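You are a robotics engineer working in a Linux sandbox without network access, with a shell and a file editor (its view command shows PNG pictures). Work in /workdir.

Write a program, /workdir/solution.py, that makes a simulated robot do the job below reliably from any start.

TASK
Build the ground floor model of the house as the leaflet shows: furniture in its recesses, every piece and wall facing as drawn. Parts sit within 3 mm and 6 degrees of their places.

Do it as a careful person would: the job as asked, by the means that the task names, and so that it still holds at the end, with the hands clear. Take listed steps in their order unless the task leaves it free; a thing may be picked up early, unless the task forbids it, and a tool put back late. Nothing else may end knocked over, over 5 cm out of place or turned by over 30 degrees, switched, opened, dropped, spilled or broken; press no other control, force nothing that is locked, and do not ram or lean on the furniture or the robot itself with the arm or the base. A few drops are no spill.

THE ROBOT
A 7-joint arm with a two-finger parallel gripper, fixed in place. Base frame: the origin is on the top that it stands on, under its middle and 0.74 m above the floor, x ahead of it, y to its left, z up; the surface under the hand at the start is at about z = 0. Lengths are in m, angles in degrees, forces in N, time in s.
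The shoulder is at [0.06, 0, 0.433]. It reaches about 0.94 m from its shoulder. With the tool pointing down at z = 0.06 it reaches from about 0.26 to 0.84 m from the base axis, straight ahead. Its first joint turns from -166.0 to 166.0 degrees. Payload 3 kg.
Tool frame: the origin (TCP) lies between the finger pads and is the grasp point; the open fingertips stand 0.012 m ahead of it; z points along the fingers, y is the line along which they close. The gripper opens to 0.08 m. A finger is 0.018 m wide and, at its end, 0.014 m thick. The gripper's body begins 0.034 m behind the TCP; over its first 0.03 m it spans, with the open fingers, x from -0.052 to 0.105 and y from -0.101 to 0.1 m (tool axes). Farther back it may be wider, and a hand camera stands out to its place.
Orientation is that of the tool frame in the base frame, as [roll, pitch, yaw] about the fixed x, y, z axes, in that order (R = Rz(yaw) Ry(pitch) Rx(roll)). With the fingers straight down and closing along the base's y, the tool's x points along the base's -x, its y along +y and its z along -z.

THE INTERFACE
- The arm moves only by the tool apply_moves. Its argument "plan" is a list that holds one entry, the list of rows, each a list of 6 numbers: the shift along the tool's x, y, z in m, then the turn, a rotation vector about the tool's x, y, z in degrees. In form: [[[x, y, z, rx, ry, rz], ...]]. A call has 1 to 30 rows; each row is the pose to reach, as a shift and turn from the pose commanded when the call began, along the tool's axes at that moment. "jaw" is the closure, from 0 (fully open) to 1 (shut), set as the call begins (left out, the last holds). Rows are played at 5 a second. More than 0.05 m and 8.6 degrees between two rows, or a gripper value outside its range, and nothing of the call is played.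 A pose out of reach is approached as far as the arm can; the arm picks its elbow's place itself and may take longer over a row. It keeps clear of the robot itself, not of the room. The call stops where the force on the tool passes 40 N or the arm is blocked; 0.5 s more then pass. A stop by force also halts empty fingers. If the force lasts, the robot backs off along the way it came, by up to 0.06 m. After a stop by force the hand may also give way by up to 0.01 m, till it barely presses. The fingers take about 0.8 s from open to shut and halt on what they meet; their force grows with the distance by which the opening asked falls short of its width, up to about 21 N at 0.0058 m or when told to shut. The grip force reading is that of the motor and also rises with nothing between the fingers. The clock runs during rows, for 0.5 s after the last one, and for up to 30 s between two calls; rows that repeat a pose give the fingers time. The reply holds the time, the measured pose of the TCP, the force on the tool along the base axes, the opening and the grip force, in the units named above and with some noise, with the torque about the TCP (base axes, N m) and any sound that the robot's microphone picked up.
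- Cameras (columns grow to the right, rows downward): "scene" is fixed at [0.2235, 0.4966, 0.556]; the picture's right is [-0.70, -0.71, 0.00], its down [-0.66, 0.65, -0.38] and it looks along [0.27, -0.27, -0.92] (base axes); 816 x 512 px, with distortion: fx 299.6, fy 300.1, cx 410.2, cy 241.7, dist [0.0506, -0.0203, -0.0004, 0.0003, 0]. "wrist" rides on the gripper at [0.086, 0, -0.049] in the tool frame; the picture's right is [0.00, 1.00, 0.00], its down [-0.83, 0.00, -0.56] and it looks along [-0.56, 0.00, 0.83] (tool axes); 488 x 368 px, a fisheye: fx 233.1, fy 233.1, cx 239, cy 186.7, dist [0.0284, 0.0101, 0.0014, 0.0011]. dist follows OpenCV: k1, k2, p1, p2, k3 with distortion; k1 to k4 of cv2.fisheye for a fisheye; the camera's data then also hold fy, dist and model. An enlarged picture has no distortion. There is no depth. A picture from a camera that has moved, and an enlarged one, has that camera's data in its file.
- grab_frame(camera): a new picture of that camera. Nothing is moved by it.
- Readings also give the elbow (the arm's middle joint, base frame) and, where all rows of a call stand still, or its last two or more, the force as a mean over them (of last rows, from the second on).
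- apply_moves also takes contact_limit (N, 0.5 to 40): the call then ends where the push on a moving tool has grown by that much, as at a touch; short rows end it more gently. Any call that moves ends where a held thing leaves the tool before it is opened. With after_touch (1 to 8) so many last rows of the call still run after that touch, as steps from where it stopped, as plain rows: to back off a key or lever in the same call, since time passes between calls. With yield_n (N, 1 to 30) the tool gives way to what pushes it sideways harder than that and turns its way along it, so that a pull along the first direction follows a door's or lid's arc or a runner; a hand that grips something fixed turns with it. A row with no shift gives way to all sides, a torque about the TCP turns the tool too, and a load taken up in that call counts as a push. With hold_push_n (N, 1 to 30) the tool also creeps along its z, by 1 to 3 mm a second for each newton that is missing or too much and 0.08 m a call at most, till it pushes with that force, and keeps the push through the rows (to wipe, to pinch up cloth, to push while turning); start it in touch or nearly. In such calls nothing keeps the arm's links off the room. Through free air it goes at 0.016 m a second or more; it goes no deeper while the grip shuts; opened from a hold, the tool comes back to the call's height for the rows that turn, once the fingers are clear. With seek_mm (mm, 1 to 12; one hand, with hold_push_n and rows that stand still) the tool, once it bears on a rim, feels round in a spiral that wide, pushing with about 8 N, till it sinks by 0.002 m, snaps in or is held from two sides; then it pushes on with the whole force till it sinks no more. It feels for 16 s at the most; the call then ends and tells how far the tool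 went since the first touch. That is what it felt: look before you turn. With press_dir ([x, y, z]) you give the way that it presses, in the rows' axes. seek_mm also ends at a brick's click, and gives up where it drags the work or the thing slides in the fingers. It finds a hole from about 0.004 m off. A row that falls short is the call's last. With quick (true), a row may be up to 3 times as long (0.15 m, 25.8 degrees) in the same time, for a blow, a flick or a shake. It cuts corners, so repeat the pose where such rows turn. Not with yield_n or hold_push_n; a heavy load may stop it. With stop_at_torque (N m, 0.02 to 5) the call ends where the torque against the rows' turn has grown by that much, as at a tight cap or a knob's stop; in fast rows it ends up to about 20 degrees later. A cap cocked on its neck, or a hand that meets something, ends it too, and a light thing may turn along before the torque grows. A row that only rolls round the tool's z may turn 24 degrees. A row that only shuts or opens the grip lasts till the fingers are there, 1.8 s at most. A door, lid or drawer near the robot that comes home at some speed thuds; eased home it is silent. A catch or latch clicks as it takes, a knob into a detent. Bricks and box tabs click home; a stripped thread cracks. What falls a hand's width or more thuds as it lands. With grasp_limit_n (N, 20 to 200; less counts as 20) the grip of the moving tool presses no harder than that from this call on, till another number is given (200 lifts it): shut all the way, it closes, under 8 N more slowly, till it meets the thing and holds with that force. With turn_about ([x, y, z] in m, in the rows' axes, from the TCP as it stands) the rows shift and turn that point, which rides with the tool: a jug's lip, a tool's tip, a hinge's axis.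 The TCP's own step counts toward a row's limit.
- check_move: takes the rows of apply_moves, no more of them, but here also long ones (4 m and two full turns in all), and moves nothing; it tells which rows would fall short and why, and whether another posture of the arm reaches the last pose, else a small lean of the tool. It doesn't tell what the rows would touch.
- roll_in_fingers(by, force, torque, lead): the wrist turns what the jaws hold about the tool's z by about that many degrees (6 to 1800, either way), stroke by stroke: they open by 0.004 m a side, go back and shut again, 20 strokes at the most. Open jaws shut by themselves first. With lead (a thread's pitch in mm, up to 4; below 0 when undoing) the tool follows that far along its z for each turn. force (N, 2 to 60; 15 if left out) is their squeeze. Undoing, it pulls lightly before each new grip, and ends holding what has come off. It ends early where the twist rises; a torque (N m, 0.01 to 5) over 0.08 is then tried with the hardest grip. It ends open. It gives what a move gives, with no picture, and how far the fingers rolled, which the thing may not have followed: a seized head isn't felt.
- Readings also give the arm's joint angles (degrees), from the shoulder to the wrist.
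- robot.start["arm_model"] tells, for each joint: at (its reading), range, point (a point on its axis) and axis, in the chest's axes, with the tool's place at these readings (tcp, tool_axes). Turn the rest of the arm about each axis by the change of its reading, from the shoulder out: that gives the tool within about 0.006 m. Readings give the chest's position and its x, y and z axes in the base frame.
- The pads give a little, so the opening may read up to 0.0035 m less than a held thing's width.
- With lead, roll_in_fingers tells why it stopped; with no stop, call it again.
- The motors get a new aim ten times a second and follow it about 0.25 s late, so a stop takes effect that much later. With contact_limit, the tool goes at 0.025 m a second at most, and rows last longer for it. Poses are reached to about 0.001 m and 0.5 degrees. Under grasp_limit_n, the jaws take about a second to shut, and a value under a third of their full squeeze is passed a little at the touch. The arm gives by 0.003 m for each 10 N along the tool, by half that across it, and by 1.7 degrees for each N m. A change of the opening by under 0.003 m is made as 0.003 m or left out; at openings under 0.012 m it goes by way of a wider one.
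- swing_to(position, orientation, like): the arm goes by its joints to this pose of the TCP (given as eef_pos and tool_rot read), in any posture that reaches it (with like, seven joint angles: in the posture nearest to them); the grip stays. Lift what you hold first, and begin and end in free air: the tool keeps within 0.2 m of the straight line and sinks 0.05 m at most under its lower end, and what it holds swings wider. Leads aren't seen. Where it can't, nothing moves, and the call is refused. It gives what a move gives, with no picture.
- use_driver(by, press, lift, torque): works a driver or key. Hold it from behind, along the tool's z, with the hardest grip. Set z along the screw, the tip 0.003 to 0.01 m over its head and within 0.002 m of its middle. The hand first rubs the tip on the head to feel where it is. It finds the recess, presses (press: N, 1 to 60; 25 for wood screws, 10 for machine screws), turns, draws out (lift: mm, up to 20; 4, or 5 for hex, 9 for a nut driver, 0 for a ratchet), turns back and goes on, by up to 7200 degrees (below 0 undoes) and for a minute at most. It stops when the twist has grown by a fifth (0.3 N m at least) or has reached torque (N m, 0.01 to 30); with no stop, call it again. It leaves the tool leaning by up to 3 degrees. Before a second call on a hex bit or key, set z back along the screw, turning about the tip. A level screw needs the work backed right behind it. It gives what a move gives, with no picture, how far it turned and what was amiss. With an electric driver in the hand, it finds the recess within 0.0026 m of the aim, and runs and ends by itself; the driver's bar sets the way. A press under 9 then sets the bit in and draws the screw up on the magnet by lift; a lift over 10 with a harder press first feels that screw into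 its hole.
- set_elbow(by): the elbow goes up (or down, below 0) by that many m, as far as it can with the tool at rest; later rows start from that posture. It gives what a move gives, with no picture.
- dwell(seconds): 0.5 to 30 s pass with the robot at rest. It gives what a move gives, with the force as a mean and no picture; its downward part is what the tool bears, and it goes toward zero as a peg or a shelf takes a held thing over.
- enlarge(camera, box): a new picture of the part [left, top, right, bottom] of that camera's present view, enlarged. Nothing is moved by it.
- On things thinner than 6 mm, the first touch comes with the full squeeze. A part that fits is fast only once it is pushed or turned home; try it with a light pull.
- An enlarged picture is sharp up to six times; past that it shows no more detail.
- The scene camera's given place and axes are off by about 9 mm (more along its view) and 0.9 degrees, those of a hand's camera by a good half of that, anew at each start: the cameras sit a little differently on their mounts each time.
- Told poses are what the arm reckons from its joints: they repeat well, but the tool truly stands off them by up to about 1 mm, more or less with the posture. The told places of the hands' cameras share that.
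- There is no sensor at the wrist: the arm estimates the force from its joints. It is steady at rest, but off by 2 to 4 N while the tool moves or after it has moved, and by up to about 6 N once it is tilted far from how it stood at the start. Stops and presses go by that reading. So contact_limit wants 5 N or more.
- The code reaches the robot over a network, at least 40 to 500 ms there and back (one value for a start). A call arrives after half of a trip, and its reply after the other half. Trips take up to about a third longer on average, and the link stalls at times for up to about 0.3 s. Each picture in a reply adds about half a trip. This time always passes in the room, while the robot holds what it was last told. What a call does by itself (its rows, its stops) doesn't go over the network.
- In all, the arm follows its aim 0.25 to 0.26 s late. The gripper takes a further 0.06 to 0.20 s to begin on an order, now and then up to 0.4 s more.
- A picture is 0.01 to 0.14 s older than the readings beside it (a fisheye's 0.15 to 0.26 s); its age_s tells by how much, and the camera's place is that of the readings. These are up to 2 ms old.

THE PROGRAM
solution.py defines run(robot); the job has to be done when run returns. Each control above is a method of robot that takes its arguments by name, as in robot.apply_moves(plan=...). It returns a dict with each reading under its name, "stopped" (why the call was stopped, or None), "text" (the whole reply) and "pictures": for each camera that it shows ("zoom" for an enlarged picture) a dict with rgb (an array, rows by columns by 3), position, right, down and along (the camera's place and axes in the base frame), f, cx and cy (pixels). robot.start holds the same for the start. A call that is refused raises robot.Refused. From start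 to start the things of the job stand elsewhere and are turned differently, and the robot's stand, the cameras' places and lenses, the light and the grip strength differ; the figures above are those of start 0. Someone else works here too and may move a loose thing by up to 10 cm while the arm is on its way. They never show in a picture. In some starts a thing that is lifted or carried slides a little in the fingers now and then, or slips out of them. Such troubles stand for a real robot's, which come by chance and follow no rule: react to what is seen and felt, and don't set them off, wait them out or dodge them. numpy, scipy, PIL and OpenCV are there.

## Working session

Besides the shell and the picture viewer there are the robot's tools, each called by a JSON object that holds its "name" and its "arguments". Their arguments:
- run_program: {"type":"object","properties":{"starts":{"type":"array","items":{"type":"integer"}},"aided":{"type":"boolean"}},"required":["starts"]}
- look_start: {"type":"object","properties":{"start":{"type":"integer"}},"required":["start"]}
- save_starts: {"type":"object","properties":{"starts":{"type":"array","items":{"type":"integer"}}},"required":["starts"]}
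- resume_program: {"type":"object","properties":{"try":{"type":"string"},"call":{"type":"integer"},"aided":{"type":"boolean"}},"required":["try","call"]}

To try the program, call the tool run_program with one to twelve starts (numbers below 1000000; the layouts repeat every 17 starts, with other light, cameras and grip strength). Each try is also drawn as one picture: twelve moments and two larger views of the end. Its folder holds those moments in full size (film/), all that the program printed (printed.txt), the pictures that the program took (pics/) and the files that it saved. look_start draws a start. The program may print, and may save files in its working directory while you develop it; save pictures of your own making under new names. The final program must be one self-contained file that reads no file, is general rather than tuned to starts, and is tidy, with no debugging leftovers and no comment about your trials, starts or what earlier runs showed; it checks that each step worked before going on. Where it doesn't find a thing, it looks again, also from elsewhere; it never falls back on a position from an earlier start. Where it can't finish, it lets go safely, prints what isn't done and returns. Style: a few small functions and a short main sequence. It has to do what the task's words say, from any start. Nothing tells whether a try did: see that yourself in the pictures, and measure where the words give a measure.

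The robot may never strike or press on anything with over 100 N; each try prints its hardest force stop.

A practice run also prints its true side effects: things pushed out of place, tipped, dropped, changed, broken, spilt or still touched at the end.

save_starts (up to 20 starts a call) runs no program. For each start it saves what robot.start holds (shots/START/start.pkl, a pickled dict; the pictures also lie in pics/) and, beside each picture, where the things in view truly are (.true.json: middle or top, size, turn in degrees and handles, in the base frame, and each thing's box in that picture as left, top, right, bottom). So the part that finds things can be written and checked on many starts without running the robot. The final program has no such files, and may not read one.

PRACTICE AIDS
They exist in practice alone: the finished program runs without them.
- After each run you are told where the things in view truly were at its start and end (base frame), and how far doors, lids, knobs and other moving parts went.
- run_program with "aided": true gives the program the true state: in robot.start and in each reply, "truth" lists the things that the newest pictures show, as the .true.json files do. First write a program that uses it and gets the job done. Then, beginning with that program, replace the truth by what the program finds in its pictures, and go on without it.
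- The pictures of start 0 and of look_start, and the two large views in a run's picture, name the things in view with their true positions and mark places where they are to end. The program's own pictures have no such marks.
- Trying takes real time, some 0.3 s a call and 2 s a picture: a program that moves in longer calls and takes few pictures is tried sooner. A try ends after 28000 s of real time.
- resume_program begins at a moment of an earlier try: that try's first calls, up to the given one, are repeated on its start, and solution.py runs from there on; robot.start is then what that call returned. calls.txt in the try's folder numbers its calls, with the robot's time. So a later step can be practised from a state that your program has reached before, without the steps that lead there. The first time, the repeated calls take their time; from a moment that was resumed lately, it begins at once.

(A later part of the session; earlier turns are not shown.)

View /workdir/pics/a.png

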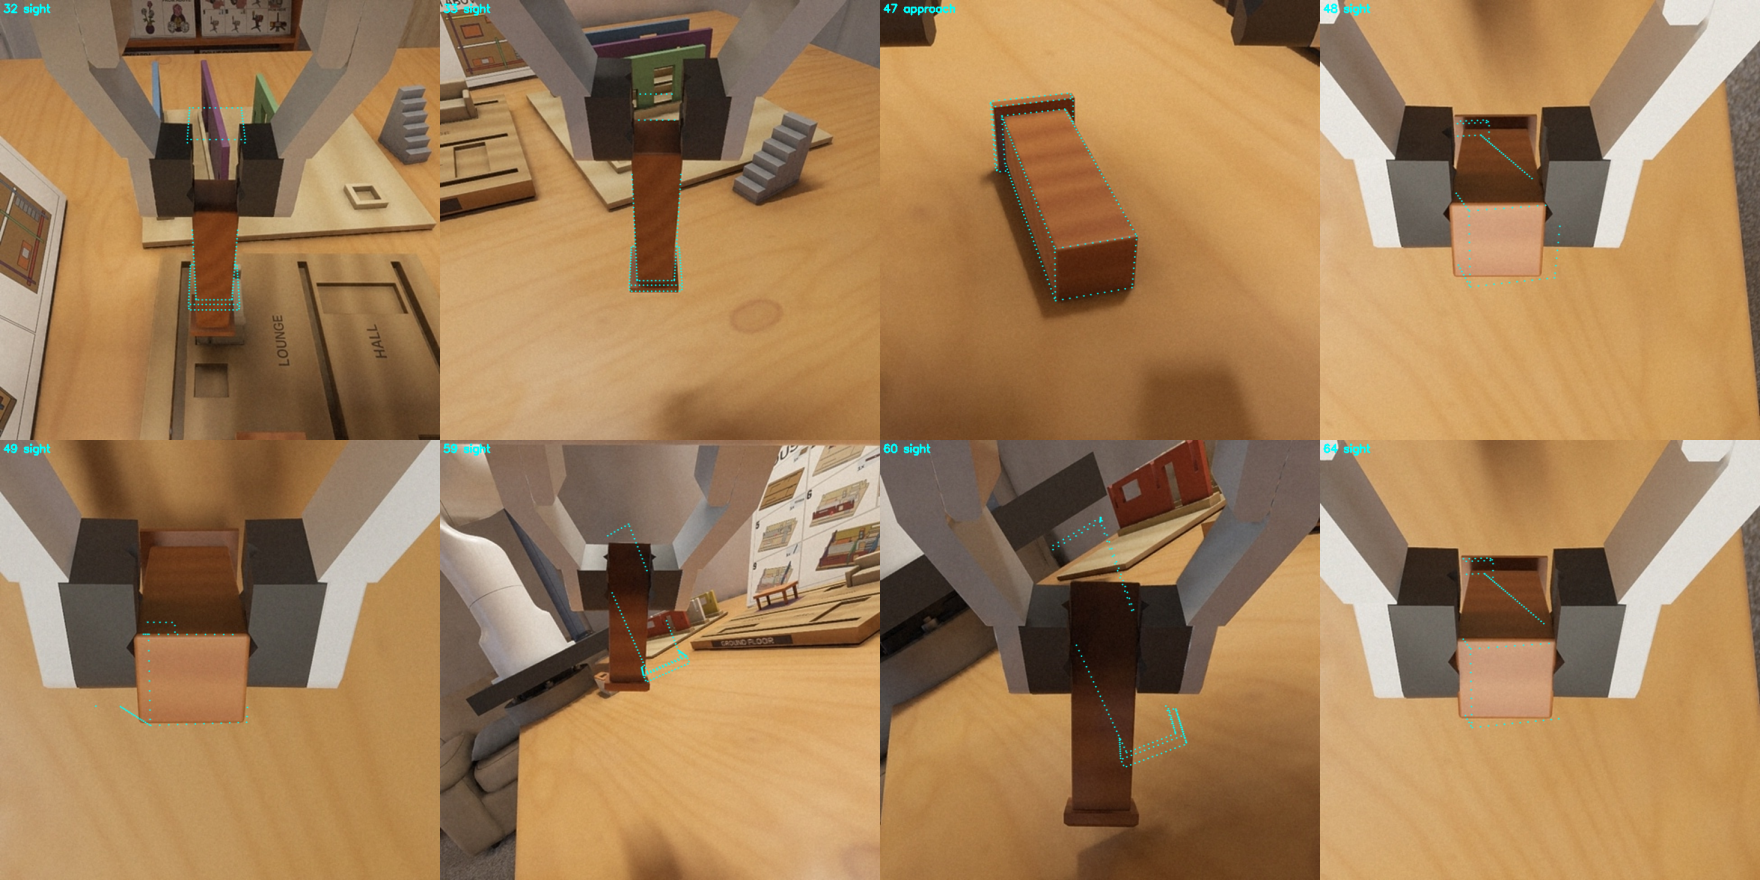

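```bash
cd /workdir && wc -l src/*.py && cat src/10_geometry.py src/20_things.py
```

```text
  214 src/10_geometry.py
   95 src/20_things.py
  211 src/30_vision.py
  104 src/40_arm.py
  105 src/50_bench.py
  194 src/60_finding.py
  187 src/70_gripping.py
  160 src/80_placing.py
  125 src/90_main.py
 1395 total
"""Builds the ground floor of the house model.

Every thing is a set of coloured blocks whose edges are fitted to enlarged pictures of the hand camera.
Poses are 4 x 4 matrices in the base frame; a box is a pose whose axes are scaled to its half sizes.
"""
import collections
import functools
import itertools

import cv2
import numpy as np
from numpy.linalg import inv, norm
from scipy.optimize import least_squares
from scipy.spatial.transform import Rotation

MM = 1e-3
RANDOM = np.random.default_rng(0)


class Trouble(Exception):
    """A step did not work."""


# ---------------------------------------------------------------- geometry

def frame(place=(0, 0, 0), turn=(0, 0, 0)):
    """Pose(s) from a place and a rotation vector in degrees."""
    place, turn = np.broadcast_arrays(np.asarray(place, float), np.asarray(turn, float))
    T = np.tile(np.eye(4), place.shape[:-1] + (1, 1))
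    T[..., :3, :3] = Rotation.from_rotvec(np.array(turn).reshape(-1, 3), degrees=True).as_matrix().reshape(turn.shape + (3,))
    T[..., :3, 3] = place
    return T


def turned(axis, degrees):
    return frame(turn=np.multiply.outer(degrees, np.eye(3)['xyz'.index(axis)]))


def raised(T, height):
    return frame((0, 0, height)) @ T


def turn_of(T):
    return Rotation.from_matrix(T[..., :3, :3]).as_rotvec(degrees=True)


def heading_of(T):
    return np.degrees(np.arctan2(T[1, 0], T[0, 0]))


def level(T):
    return frame(T[:3, 3], (0, 0, heading_of(T)))


def apply(T, points):
    return points @ np.swapaxes(T[..., :3, :3], -1, -2) + (T[:, None, :3, 3] if T.ndim > 2 else T[:3, 3])


def unit(v):
    return v / (norm(v, axis=-1, keepdims=True) + 1e-12)


def between(A, B, share):
    """The poses at these shares of the straight way from A to B."""
    step = inv(A) @ B
    return A @ frame(np.multiply.outer(share, step[:3, 3]), np.multiply.outer(share, turn_of(step)))


def combined(*groups):
    """All products of one pose from each group."""
    return functools.reduce(lambda A, B: (A[:, None] @ B).reshape(-1, 4, 4), [np.reshape(g, (-1, 4, 4)) for g in groups])


def sphere(count):
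    """Directions spread evenly all round."""
    z, turn = np.linspace(1, -1, count), np.arange(count) * np.pi * (3 - 5 ** 0.5)
    return np.c_[np.sqrt(1 - z * z)[:, None] * np.c_[np.cos(turn), np.sin(turn)], z]


def grid(*axes):
    return np.stack(np.meshgrid(*axes), -1).reshape(-1, len(axes))


def boxes(*spans):
    """Boxes from (x0, x1, y0, y1, z0, z1) in mm."""
    spans = np.reshape(spans, (-1, 3, 2)) * MM
    B = frame(spans.mean(2))
    B[:, :3, :3] *= np.diff(spans)[:, None, :, 0] / 2
    return B


def clearance(movers, fixed, far=0.03):
    """For each row of moving boxes, a lower bound of its gap to the fixed boxes (separating axes)."""
    half = norm(fixed[:, :3, :3], axis=1)
    inside = np.einsum('fij,nkfi->nkfj', fixed[:, :3, :3] / half[:, None], movers[:, :, None, :3, 3] - fixed[:, :3, 3])
    rough = norm(np.maximum(abs(inside) - half, 0), axis=3) - norm(movers[..., :3, :3], axis=(2, 3))[..., None]
    n, k, f = np.nonzero(rough < far)
    A, B = np.swapaxes(movers[n, k], 1, 2)[..., :3], np.swapaxes(fixed[f], 1, 2)[..., :3]
    crossed = np.cross(A[:, :3, None], B[:, None, :3]).reshape(-1, 9, 3) + 1e-11
    axes = np.concatenate([A[:, :3], B[:, :3], crossed], 1)
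    axes /= norm(axes, axis=2, keepdims=True)
    spans = abs(axes @ np.swapaxes(np.concatenate([A[:, 3:] - B[:, 3:], A[:, :3], B[:, :3]], 1), 1, 2))
    gaps = np.full(len(movers), far)
    np.minimum.at(gaps, n, (spans[..., 0] - spans[..., 1:].sum(2)).max(1))
    return gaps


def hidden(eye, points, blocks):
    """Which points lie behind these boxes, seen from the eye."""
    back = inv(blocks)
    start = back[:, :3, :3] @ eye + back[:, :3, 3]
    pace = 1 / (back[:, :3, :3] @ (points - eye).T + 1e-9)
    middle, half = -start[..., None] * pace, abs(pace)
    enter, leave = (middle - half).max(1), (middle + half).min(1)
    return ((enter < leave - 1e-6) & (leave > 0) & (enter < 1 - 0.4 * MM / norm(points - eye, axis=1))).any(0)


def carve(box, hole):
    """What is left of a span (3 x 2) without the hole, as spans."""
    box, rest = box.copy(), []
    if (np.minimum(box[:, 1], hole[:, 1]) <= np.maximum(box[:, 0], hole[:, 0])).any():
        return [box]
    for axis in (2, 1, 0):
        for side, sign in ((0, 1), (1, -1)):
            if sign * box[axis, side] < sign * hole[axis, side]:
                rest.append(box.copy())
                rest[-1][axis, 1 - side] = box[axis, side] = hole[axis, side]
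    return rest


class Shape:
    """Blocks (colour, x0, x1, y0, y1, z0, z1) in mm; a later one replaces earlier ones, and no colour cuts a hole.

    Edges and faces are sampled about every `step` mm. `rounding` is the radius of the edges above the plinth.
    """

    def __init__(self, step, *blocks, rounding=0.0):
        self.blocks, solids = blocks, []
        for number, (colour, *span) in enumerate(blocks, 1):
            span = np.reshape(span, (3, 2)).astype(float)
            solids = [(n, s) for n, old in solids for s in carve(old, span)] + [(number, span)] * bool(colour)
        self.numbers = np.array([n for n, _ in solids])
        self.boxes = boxes(*[s for _, s in solids])
        self.low, self.high = np.array([s for _, s in solids]).transpose(2, 0, 1) * MM
        low, high = self.low.min(0), self.high.max(0)
        self.size, self.middle, self.hull = high - low, (high + low) / 2, boxes(np.c_[low, high] / MM)
        self.corners = np.array([[a[0], b[1], c[2]] for pair in zip(self.low, self.high)
                                 for a, b, c in itertools.product(pair, repeat=3)])
        cuts = [np.unique(np.r_[self.low[:, a], self.high[:, a]]) for a in range(3)]
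        counts = np.ceil(self.size / step / MM).astype(int)
        runs = [np.linspace(low[a], high[a], 2 * counts[a] + 1)[1::2] + 0.03 * MM for a in range(3)]
        self.paints = np.array([-1] + [list(PAINT).index(colour or 'base') for colour, *_ in blocks])
        self.edges, self.along, inward, seams = map(np.concatenate, zip(*[self.edges_along(a, cuts, runs) for a in range(3)]))
        self.faces, self.normals, self.tints = map(np.concatenate, zip(*[self.faces_across(a, cuts, runs) for a in range(3)]))
        self.step, self.inward = step * MM, inward * rounding * MM * (self.edges[:, 2:] > 3.5 * MM)
        self.faint = seams & (rounding < 1)

    def gap(self, A, B):
        """How far its corners move between two poses."""
        return norm(apply(A @ self.hull[0], CUBE) - apply(B @ self.hull[0], CUBE), axis=-1).max(-1)

    def block_at(self, points):
        return (((points[:, None] > self.low) & (points[:, None] < self.high)).all(2) * self.numbers).max(1)

    def edges_along(self, axis, cuts, runs):
        """Points on creases and seams, their direction, at outer creases the way into the block, and which are
        mere seams between blocks of one paint."""
        P = grid(*[runs[a] if a == axis else cuts[a] for a in range(3)])
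        around = np.roll([[0, 1, 1], [0, 1, -1], [0, -1, -1], [0, -1, 1]], axis, 1)
        ring = np.array([self.block_at(P + 1e-6 * way) for way in around])
        filled = (ring > 0).sum(0)
        real = (filled % 2 == 1) | (filled == 2) & (ring.sum(0) != 2 * ring.max(0))
        inward = ((ring > 0) & (filled == 1)).T @ around.astype(float)
        seam = (self.paints[ring] == self.paints[ring].max(0)).sum(0) == 2
        return P[real], np.tile(np.eye(3)[axis], (real.sum(), 1)), inward[real], (seam & (filled == 2))[real]

    def faces_across(self, axis, cuts, runs):
        """Points on the faces, their normals and their paints."""
        P = grid(*[cuts[a] if a == axis else runs[a] for a in range(3)])
        under, over = (self.block_at(P + sign * 1e-6 * np.eye(3)[axis]) for sign in (-1, 1))
        real = (under > 0) != (over > 0)
        return P[real], np.outer(np.sign(under - over), np.eye(3)[axis])[real], self.paints[(under + over)[real]]

    def outline(self, eye):
        """The edge points where they show from the eye (a rounded edge lies inside the sharp one), and which are crisp."""
        across = unit(np.cross(self.along, self.edges - eye))
        depth = across * self.inward
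        grazed = abs(depth.sum(1)) > abs(depth).sum(1) - 1e-9
        radius = abs(self.inward).max(1, keepdims=True)
        out = np.where(grazed[:, None], -np.sign(depth.sum(1))[:, None] * across, -unit(self.inward))
        return self.edges + self.inward + radius * out, (grazed | (radius[:, 0] < MM)) & ~self.faint

    def sketches(self):
        """For each of the WAYS of looking at it: points on edges along x, y and z, on faces, and 1 mm farther along
        those edges; and the paints of the face points."""
        points, tints, rarity = [], [], np.bincount(self.tints)[self.tints] ** -0.6
        for way in WAYS:
            eye = self.middle + 0.35 * way
            edges = [RANDOM.permutation(np.flatnonzero(self.along[:, axis] * ~self.faint))[:150] for axis in range(3)]
            edges = np.concatenate([np.resize(some[~hidden(eye, self.edges[some], self.boxes)], FACES) for some in edges])
            faces = np.argsort(-(self.normals @ way - 0.1) * rarity / RANDOM.exponential(size=len(rarity)))[:120]
            faces = np.resize(faces[~hidden(eye, self.faces[faces], self.boxes)], FACES)
            outline = self.outline(eye)[0][edges]
            points.append(np.r_[outline, self.faces[faces], outline + self.along[edges] * MM])
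            tints.append(self.tints[faces])
        return np.float32(points), np.array(tints)


WAYS, EDGES, FACES = sphere(300), 72, 24
CUBE = grid([-1, 1], [-1, 1], [-1, 1])
RESTS = frame(turn=[[0, 0, 0], [90, 0, 0], [-90, 0, 0], [0, 90, 0], [0, -90, 0], [180, 0, 0]])


# ---------------------------------------------------------------- the kit, as the leaflet shows it

def both(colour, x0, x1, *rest):
    return (colour, x0, x1, *rest), (colour, -x1, -x0, *rest)


def hollow(x, y, length, width, z0, z1):
    return None, x - length / 2, x + length / 2, y - width / 2, y + width / 2, z0, z1


def wall(colour, length, height, slots, *openings):
    """Long walls are notched from above, cross walls slotted from below."""
    span = (34.5, 63) if height == 63 else (0, 29)
    return Shape(3, (colour, -length / 2, length / 2, -3, 3, 0, height), *[hollow(x, 0, 7.2, 6, *span) for x in slots],
                 *[(None, x0, x1, -3, 3, z0, z1) for x0, x1, z0, z1 in openings])


def board(*holders):
    blocks = [('board', -120, 120, -125, 125, 0, 8)]
    for x, y, length, width in holders:
        blocks += [('board', *hollow(x, y, length + 10, width + 10, 8, 17)[1:]), hollow(x, y, length, width, 8, 17)]
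    return Shape(6, *blocks)


@functools.cache
def rack(name, walls):
    """A board with these walls in their holders, as plain slabs."""
    slabs = [(c, x0, x1, y + y0, y + y1, 8, 8 + z1) for part, y in RACKS[name].items() if part in walls
             for c, x0, x1, y0, y1, _, z1 in SHAPES[part].blocks[:1]]
    return Shape(6, *SHAPES[name].blocks, *slabs)


# Log brightness, log red/green and log green/blue, each against those of the base's wood.
PAINT = {'base': (0, 0, 0), 'board': (0.1, -0.07, -0.05), 'paper': (0.3, -0.15, -0.23), 'beige': (-0.23, -0.04, -0.09),
         'teak': (-0.5, 0.27, 0.17), 'rug': (-0.85, 0.13, -0.42), 'pane': (-0.25, -0.12, -0.17), 'cream': (-0.22, -0.04, -0.08),
         'steel': (-0.3, -0.12, -0.26), 'grey': (-0.44, -0.14, -0.27), 'yellow': (-0.05, -0.04, 0.31),
         'white': (0.1, -0.12, -0.21), 'red': (-0.45, 0.38, -0.07), 'green': (-0.4, -0.33, 0.02),
         'purple': (-0.6, 0.11, -0.45), 'blue': (-0.4, -0.33, -0.45)}
# Scales a difference of tones by how much light and shade change it.
SHADE = np.float32([[1.8, 0, 0], [4.5, 9, 0], [1.5, -3.5, 6]])
SHAPES = {
    'base': Shape(3, ('base', -122, 122, -95, 95, 0, 18), *[hollow(0, y, 228, 7.2, 11, 18) for y in (76.1, -8, -76.1)],
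                  hollow(66.1, 53.1, 49.6, 29.6, 14, 18), hollow(18.1, 58.1, 21.6, 19.6, 14, 18),
                  hollow(-48, 33.2, 63.6, 39.6, 14, 18), hollow(79, -42, 27.6, 55.6, 14, 18),
                  hollow(-48, -58, 69.6, 21.6, 14, 18)),
    'sofa': Shape(1.5, ('beige', -24, 24, -14, 14, 0, 3), ('beige', -18, 18, -14, 6, 3, 15.7), ('beige', -24, 24, 6, 14, 3, 32.2),
                  *both('beige', 18, 24, -14, 6, 3, 24), rounding=2),
    'table': Shape(1.5, ('rug', -31, 31, -19, 19, 0, 3), ('teak', -28, 28, -15, 15, 24.5, 29.2),
                   *both('teak', 21.8, 25.2, 9.4, 12.6, 3, 24.5), *both('teak', 21.8, 25.2, -12.6, -9.4, 3, 24.5)),
    'cabinet': Shape(1.5, ('teak', -10, 10, -9, 9, 0, 3.1), ('teak', -7.9, 7.9, -6.4, 6.4, 3.1, 57.4),
                     ('pane', -5.6, 5.6, -6.4, -6.3, 7, 28.7), ('pane', -5.6, 5.6, -6.4, -6.3, 32.3, 53.9)),
    'kitchen': Shape(1.5, ('cream', -34, 34, -10, 10, 0, 3), ('cream', -34, 34, -10, 9, 3, 29.7), ('teak', -34, 34, -10, 10, 29.7, 32.7),
                     ('steel', -6, 18, -6.5, 6.5, 32.6, 32.7), ('steel', -33.9, -13, 8.9, 9, 3.3, 29.7)),
    'staircase': Shape(1.5, ('grey', -13, 13, -27, 27, 0, 3),
                       *[('grey', -13, 13, 9 * k - 27, 9 * k - 18, 3, 11.1 + 8.1 * k) for k in range(6)], rounding=0.5),
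    'lounge wall': wall('yellow', 226, 63, (-100, 100), (46, 86, 37, 56)),
    'spine wall': wall('white', 226, 63, (-100, 20, 100), (34, 58, 7, 54)),
    'front door wall': wall('red', 226, 63, (-100, 20, 100), (-76, -24, 37, 56), (36, 60, 7, 54)),
    'kitchen wall': wall('green', 94, 56, (-34, 34), (-12, 12, 0, 45)),
    'patio door wall': wall('purple', 178, 56, (-76, -8, 76), (12, 56.5, 0, 45)),
    'gable wall': wall('blue', 178, 56, (-76, -8, 76), (22, 46, 30, 47)),
    'long board': board(*[(0, y, 228, 7.6) for y in (5, 55, 105)]),
    'cross board': board((0, 5, 96, 7.6), (0, 55, 180, 7.6), (0, 105, 180, 7.6), (-78, -77, 21.6, 19.6)),
    'leaflet': Shape(8, ('paper', -210, 210, 0, 2, 0, 297)),
}
RACKS = {'long board': {'front door wall': 5, 'spine wall': 55, 'lounge wall': 105},
         'cross board': {'kitchen wall': 5, 'patio door wall': 55, 'gable wall': 105}}
PLACES = {name: frame(np.multiply(place, MM), (0, 0, yaw)) for name, place, yaw in (
    ('sofa', (66.1, 53.1, 14), 0), ('table', (-48, 33.2, 14), 0), ('cabinet', (18.1, 58.1, 14), 0),
    ('kitchen', (-48, -58, 14), 0), ('staircase', (79, -42, 14), 0),
    ('lounge wall', (0, 76.1, 11), 0), ('spine wall', (0, -8, 11), 0), ('front door wall', (0, -76.1, 11), 0),
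    ('kitchen wall', (20, -42, 18), 90), ('patio door wall', (-100, 0, 18), 90), ('gable wall', (100, 0, 18), 90))}
SYMMETRIC = 'table', 'kitchen wall'
# A part that could be taken for a bit of another comes after it.
SEARCH_ORDER = *RACKS['long board'], *RACKS['cross board'], 'table', 'staircase', 'sofa', 'kitchen', 'cabinet'

CAMERA = frame((0.086, 0, -0.049), (0, -34.15, 0)) @ turned('z', 90)
SHOULDER = np.array([0.06, 0, 0.433])
TABLE_TOP = boxes((-1500, 1500, -1500, 1500, -100, -0.7))
# The robot's plate with its foot, the robot's own column, and the pole beside it.
STAND = boxes((-210, 146, -135, 216, 67, 101), (-125, 125, -125, 125, 0, 67), (-100, 135, -95, 95, 100, 130),
              (-70, 130, -75, 75, 130, 245), (100, 156, -45, 45, 100, 170), (-5, 125, -65, 65, 245, 540), (-196, -130, 132, 198, 100, 900))
# The leaflet's prop and the wall of the room, seen from the leaflet's foot, and how far the table reaches in front of it.
BEHIND_LEAFLET, ROOM_WALL, TABLE_DEPTH = boxes((-215, 215, -3, 130, 0, 300)), boxes((-1500, 1500, 190, 400, 0, 1500)), 0.54
HAND = ((-22, 22, -102, 102, -50, -34), (-27, 27, -102, 102, -80, -50), (-32, 32, -104, 106, -155, -80),
        (-52, -25, -18, 18, -83, -44), (74, 113, -15, 15, -87, -45), (30, 85, -7, 7, -103, -68), (-45, 45, -45, 45, -290, -112))


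def fingers(opening, margin=0):
    """Spans of the two fingers, which flare out toward the hand."""
    y = opening / MM / 2
    return [(-w - margin, w + margin, *sorted((side * (y + a - margin), side * (y + b))), z0, z1 + margin) for side in (1, -1)
            for w, a, b, z0, z1 in ((9, 0, 14, -8, 12), (10, 4, 20, -17, -8), (11, 4, 27, -36, -17))]
```

```bash
cd /workdir && cat src/30_vision.py
```

```text
# ---------------------------------------------------------------- seeing

class View:
    """A picture as log brightness and two log colour ratios, with the camera's pose and the fingers in it."""

    def __init__(self, picture, lens, opening):
        self.told = frame(picture['position'])
        self.told[:3, :3] = Rotation.from_matrix(np.c_[picture['right'], picture['down'], picture['along']]).as_matrix()
        self.lens, self.f, self.centre = lens, picture['f'], np.array([picture['cx'], picture['cy']]) - 0.4
        self.size = np.array(picture['rgb'].shape[1::-1])
        self.fingers = self.told @ inv(CAMERA) @ boxes(*fingers(opening, 0.6))
        r, g, b = np.log(cv2.GaussianBlur(picture['rgb'].astype('f4'), (0, 0), 0.8) + 12).transpose(2, 0, 1)
        self.tone = np.dstack([(r + g + b) / 3, r - g, g - b])

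    @property
    def pose(self):
        return self.told @ self.lens.mount

    @property
    def eye(self):
        return self.pose[:3, 3]

    def pixels(self, points):
        Y = apply(inv(self.pose), points)
        return Y[..., :2] / np.maximum(Y[..., 2:], MM) * self.f + self.centre

    def sees(self, points, blocks=boxes()):
        u = self.pixels(points)
        seen = ((u > 3) & (u < self.size - 4)).all(1)
        seen[seen] = ~hidden(self.eye, points[seen], np.concatenate([self.fingers, blocks]))
        return seen

    def tones(self, u):
        return cv2.remap(self.tone, u.astype('f4').reshape(len(u), -1, 2), None, cv2.INTER_LINEAR,
                         borderMode=cv2.BORDER_REPLICATE).reshape(*u.shape[:-1], 3)

    def edges(self, shape, T, blocks):
        """The shape's edge points that are in view, their directions and how far they can be trusted."""
        points, crisp = shape.outline(apply(inv(T), self.eye))
        seen = self.sees(apply(T, shape.edges), np.concatenate([T @ shape.boxes, blocks]))
        return apply(T, points[seen]), shape.along[seen] @ T[:3, :3].T, np.where(crisp[seen], 1, 0.3)

    def offsets(self, points, along, reach):
        """For edge points: the normal in the picture, how many pixels off the nearest edge is, and how clear."""
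        u = self.pixels(points)
        tangent = unit(self.pixels(points + along * MM) - u)
        normal, k = tangent[:, ::-1] * [1, -1], np.arange(-int(reach) - 2, int(reach) + 3)
        strip = self.tones(u[:, None, None] + k[:, None, None] * normal[:, None, None]
                           + np.arange(-3, 4, 1.5)[:, None] * tangent[:, None, None]).mean(2)
        slope = norm(strip[:, 2:] - strip[:, :-2], axis=2)
        left, mid, right = slope[:, :-2], slope[:, 1:-1], slope[:, 2:]
        peak = (mid >= left) & (mid > right)
        best = (peak * mid / (mid + 0.06) * np.exp(-1.5 * (k[2:-2] / reach) ** 2)).argmax(1)
        left, mid, right, peak = (a[np.arange(len(u)), best] for a in (left, mid, right, peak))
        offset = k[2:-2][best] + peak * (left - right) / np.minimum(2 * (left + right) - 4 * mid, -1e-6)
        return normal, offset, peak * mid ** 2 / (mid ** 2 + 0.04 ** 2)

    def clues(self, known):
        """Maps of how clear an edge runs in each of eight directions, then of how like each paint the picture is.

        The edges of known things (shapes and poses) are left out, and what they cover is NaN.
        """
        dx, dy = (cv2.Sobel(self.tone, -1, *order, scale=1 / 8) for order in ((1, 0), (0, 1)))
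        double = (dy * dy - dx * dx).sum(2), -2 * (dx * dy).sum(2)
        power, turn = np.hypot(*double), np.arctan2(double[1], double[0])
        clear = power / (power + 0.025 ** 2)
        blocks = np.concatenate([STAND] + [T @ shape.boxes for shape, T in known])
        for shape, T in known:
            points, along, _ = self.edges(shape, T, blocks)
            ends = np.stack([self.pixels(points + sign * shape.step * along / 2) for sign in (-1, 1)], 1)
            cv2.polylines(clear, ends.round().astype(np.int32), False, 0, 4)
        lines = [clear * np.maximum(np.cos(turn - k * np.pi / 4), 0) ** 2 for k in range(8)]
        tone = (self.tone - np.float32(self.lens.cast)) @ SHADE
        paints = [np.exp(-((tone - np.float32(paint) @ SHADE) ** 2).sum(2)) for paint in PAINT.values()]
        u = grid(*[np.linspace(1.5, n - 2.5, 120) for n in self.size])
        rays = np.c_[(u - self.centre) / self.f, np.ones(len(u))] @ self.pose[:3, :3].T
        floor = self.eye + rays * (self.eye[2] - 0.025) / np.maximum(-rays[:, 2:], 0.01)
        covered = hidden(self.eye, floor, np.concatenate([self.fingers, blocks[blocks[:, 2, 3] + abs(blocks[:, 2, :3]).sum(1) > 0.025]]))
        return np.float32(lines + paints), cv2.resize(cv2.dilate(np.uint8(covered).reshape(120, 120), None), self.size.tolist()) > 0

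    def likeness(self, shape, poses, clues, slack):
        """For each pose and each quarter of its sketch: how well that agrees with the clues, and how much of it is in view."""
        result, (clues, covered) = np.zeros((2, 4, len(poses))), clues
        C = np.float32(inv(self.pose) @ poses)
        middle = C[:, :3, :3] @ shape.middle + C[:, :3, 3]
        rim = self.size / 2 / self.f * middle[:, 2:] + norm(shape.size) / 4
        near = np.flatnonzero((abs(middle[:, :2] - (self.size / 2 - self.centre) / self.f * middle[:, 2:]) < rim).all(1) & (middle[:, 2] > 0.05))
        if not len(near):
            return result
        radius = slack * self.f / np.median(middle[near, 2])
        width = 2 * int(radius * 0.7) + 1
        lines = np.array([cv2.blur(cv2.dilate(m, np.ones((width, width))), (width, width)) for m in clues[:8]])
        maps = np.r_[lines - 0.7 * lines.mean(0), clues[8:]]
        maps[:, covered] = np.nan
        points, tints = shape.sketches
        for batch in np.array_split(near, len(near) // 2000 + 1):
            way = (np.einsum('nij,ni->nj', C[batch, :3, :3], -middle[batch]) @ WAYS.T).argmax(1)
            Y = C[batch, :3, :3] @ points[way].transpose(0, 2, 1) + C[batch, :3, 3:]
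            u = Y[:, :2] * (self.f / np.maximum(Y[:, 2:], 0.01)) + np.float32(self.centre[:, None] + 0.5)
            u, run = u[..., :-EDGES], u[..., -EDGES:] - u[..., :EDGES]
            layer = np.c_[(np.arctan2(run[:, 1], run[:, 0]) * (8 / np.pi) + 16.5).astype(int) % 8, tints[way] + 8]
            x, y = u.astype(int).transpose(1, 0, 2)
            value = maps.take((layer * self.size[1] + y) * self.size[0] + x, mode='clip')
            inside = (x >= 0) & (y >= 0) & (x < self.size[0]) & (y < self.size[1]) & ~np.isnan(value)
            result[..., batch] = [a.reshape(len(a), 4, -1).mean(2).T for a in (np.where(inside, value, 0), inside)]
        return result


def distinct(shape, poses, scores, count, gap):
    """The best poses, of which no two are within the gap of each other, and not all at one place."""
    order = np.argsort(-scores)[:6000]
    corners, merit, kept = apply(poses[order] @ shape.hull[0], CUBE[[0, 3, 5]]), scores[order], []
    while merit.any() and len(kept) < count:
        kept.append(merit.argmax())
        away = corners - corners[kept[-1]]
        merit = merit * (norm(away, axis=2).max(1) > gap) * np.where(norm(away.mean(1), axis=1) < 0.04, 1 - 1.5 / count, 1)
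    return poses[order[kept]], scores[order[kept]]


def search(shape, poses, views, known, spread, settle=lambda poses: poses, count=60):
    """The poses that look most like the pictures, best first, and their scores.

    They are sought within about `spread` (mm along, degrees about the base axes) of the given ones.
    """
    clues, spread = [view.clues(known) for view in views], np.array(spread, float)
    while True:
        poses, slack = settle(poses), spread[0] * MM
        agreement, share = np.sum([view.likeness(shape, poses, c, slack) for view, c in zip(views, clues)], 0)
        parts = np.maximum(agreement / (share + 0.4), 0) + [[0.03], [0.03], [0.03], [0.1]]
        poses, scores = distinct(shape, poses, parts[:3].prod(0) ** (1 / 3) * parts[3] ** 0.7, count, max(3 * slack, 6 * MM))
        if slack < 1.5 * MM:
            return poses, scores
        spread, count = spread * 0.65, max(8, count * 2 // 3)
        nudge = RANDOM.normal(size=(120, len(poses), 6)) * spread * (np.arange(120) > 0)[:, None, None]
        middles = poses[:, :3, :3] @ shape.middle + poses[:, :3, 3]
        poses = (frame(middles + nudge[..., :3] * MM, nudge[..., 3:]) @ frame(-middles) @ poses).reshape(-1, 4, 4)


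def fit(shape, T, views, blocks=boxes(), reaches=(10, 7, 5, 3, 2, 2), give=(20, 20, 20, 20, 20, 20)):
    """Moves the shape till its edges lie on those of the pictures.

    `give` is how far it is likely to be off, in mm along and in degrees about its own axes.
    Returns the pose and the share of its edges that were found.
    """
    stiffness, total = 1 / (np.multiply(give, [MM] * 3 + [np.radians(1)] * 3)) ** 2, np.zeros(6)
    for reach in reaches:
        rows, centred = [np.zeros((0, 9))], T @ frame(shape.middle)
        for view in views:
            points, along, trust = view.edges(shape, T, blocks)
            if len(points):
                normal, offset, weight = view.offsets(points, along, reach)
                Y = apply(inv(view.pose), points)
                pull = np.c_[normal, -(normal * Y[:, :2]).sum(1) / Y[:, 2]] * view.f / Y[:, 2:] @ view.pose[:3, :3].T @ T[:3, :3]
                rows.append(np.c_[pull, np.cross(apply(inv(centred), points), pull), offset, weight * trust, trust])
        rows = np.vstack(rows)
        J, offset, weight, step = rows[:, :6], rows[:, 6], rows[:, 7], np.zeros(6)
        for _ in range(4):
            W = 0.2 * weight / (1 + ((offset - J @ step) / (0.3 * reach)) ** 2)
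            step = np.linalg.solve(J.T * W @ J + np.diag(stiffness), J.T * W @ offset - stiffness * total)
        total += step
        T = centred @ frame(step[:3], np.degrees(step[3:])) @ frame(-shape.middle)
    return T, (weight * np.exp(-(offset - J @ step) ** 2 / 2)).sum() / (rows[:, 8].sum() + 10)


def evidence(shape, T, views, blocks):
    """How well the pictures bear out this pose, 0 to 1: by edges in all three directions, and by smooth faces of the
    right paint. A paint with little area counts for more; what is hidden counts a little against it."""
    faces, normals, likes, tints = apply(T, shape.faces), shape.normals @ T[:3, :3].T, [[]], [np.zeros(0, int)]
    found, due = np.zeros(3), np.full(3, 3.0)
    for view in views:
        points, along, trust = view.edges(shape, T, blocks)
        due += 0.08 * ((~hidden(view.eye, apply(T, shape.edges), T @ shape.boxes)).sum() - len(points))
        if len(points):
            _, offset, weight = view.offsets(points, along, 2)
            axis = abs(along @ T[:3, :3]).argmax(1)
            found += np.bincount(axis, trust * weight * np.exp(-offset ** 2 / 2), 3)
            due += np.bincount(axis, trust, 3)
        seen = (normals * unit(view.eye - faces)).sum(1) > 0.2
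        seen[seen] = view.sees(faces[seen], np.concatenate([blocks, T @ shape.boxes]))
        if seen.any():
            tints.append(shape.tints[seen])
            tones = view.tones(view.pixels(faces[seen, None]) + 1.5 * CUBE[::2, :2])
            off = tones.mean(1) - view.lens.cast - np.array([*PAINT.values()])[tints[-1]]
            likes.append(np.exp(-0.6 * ((off @ SHADE) ** 2).sum(1)) / (1 + tones[..., 0].var(1) / 0.04 ** 2))
    tints = np.concatenate(tints)
    weights = np.bincount(tints)[tints] ** -0.6
    edges = np.exp(np.average(np.log(found / due + 0.01), weights=due ** 0.5))
    return edges * (np.concatenate(likes) @ weights / (weights.sum() + 1e-9)) ** 0.7


class Lens:
    """How the hand camera differs from what is told: its seat on the mount, and its colour cast."""

    def __init__(self):
        self.mount, self.cast = np.eye(4), np.array([4.85, 0.21, 0.31])

    def calibrate(self, views, poses):
        """Finds the mount that makes these sightings of the base agree; returns the base's pose and the misfit."""
        told = np.array([view.told for view in views])
        seen = inv(told @ self.mount) @ poses
        flat = raised(level(poses[0]), -poses[0][2, 3])

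        def misfit(x):
            off = inv(flat @ frame(x[6:9] * MM, x[9:])) @ told @ frame(x[:3] * MM, x[3:6]) @ seen
            return np.r_[(np.c_[off[:, :3, 3] / MM, turn_of(off)] / [0.5, 0.5, 0.7, 0.25, 0.25, 0.1]).ravel(),
                         x / [4, 4, 9, 0.5, 0.5, 0.5, 50, 50, 0.7, 0.1, 0.1, 10]]
        x = least_squares(misfit, np.zeros(12), loss='soft_l1', f_scale=2).x
        self.mount = frame(x[:3] * MM, x[3:6])
        return flat @ frame(x[6:9] * MM, x[9:]), np.sqrt(np.mean(misfit(x) ** 2))
```

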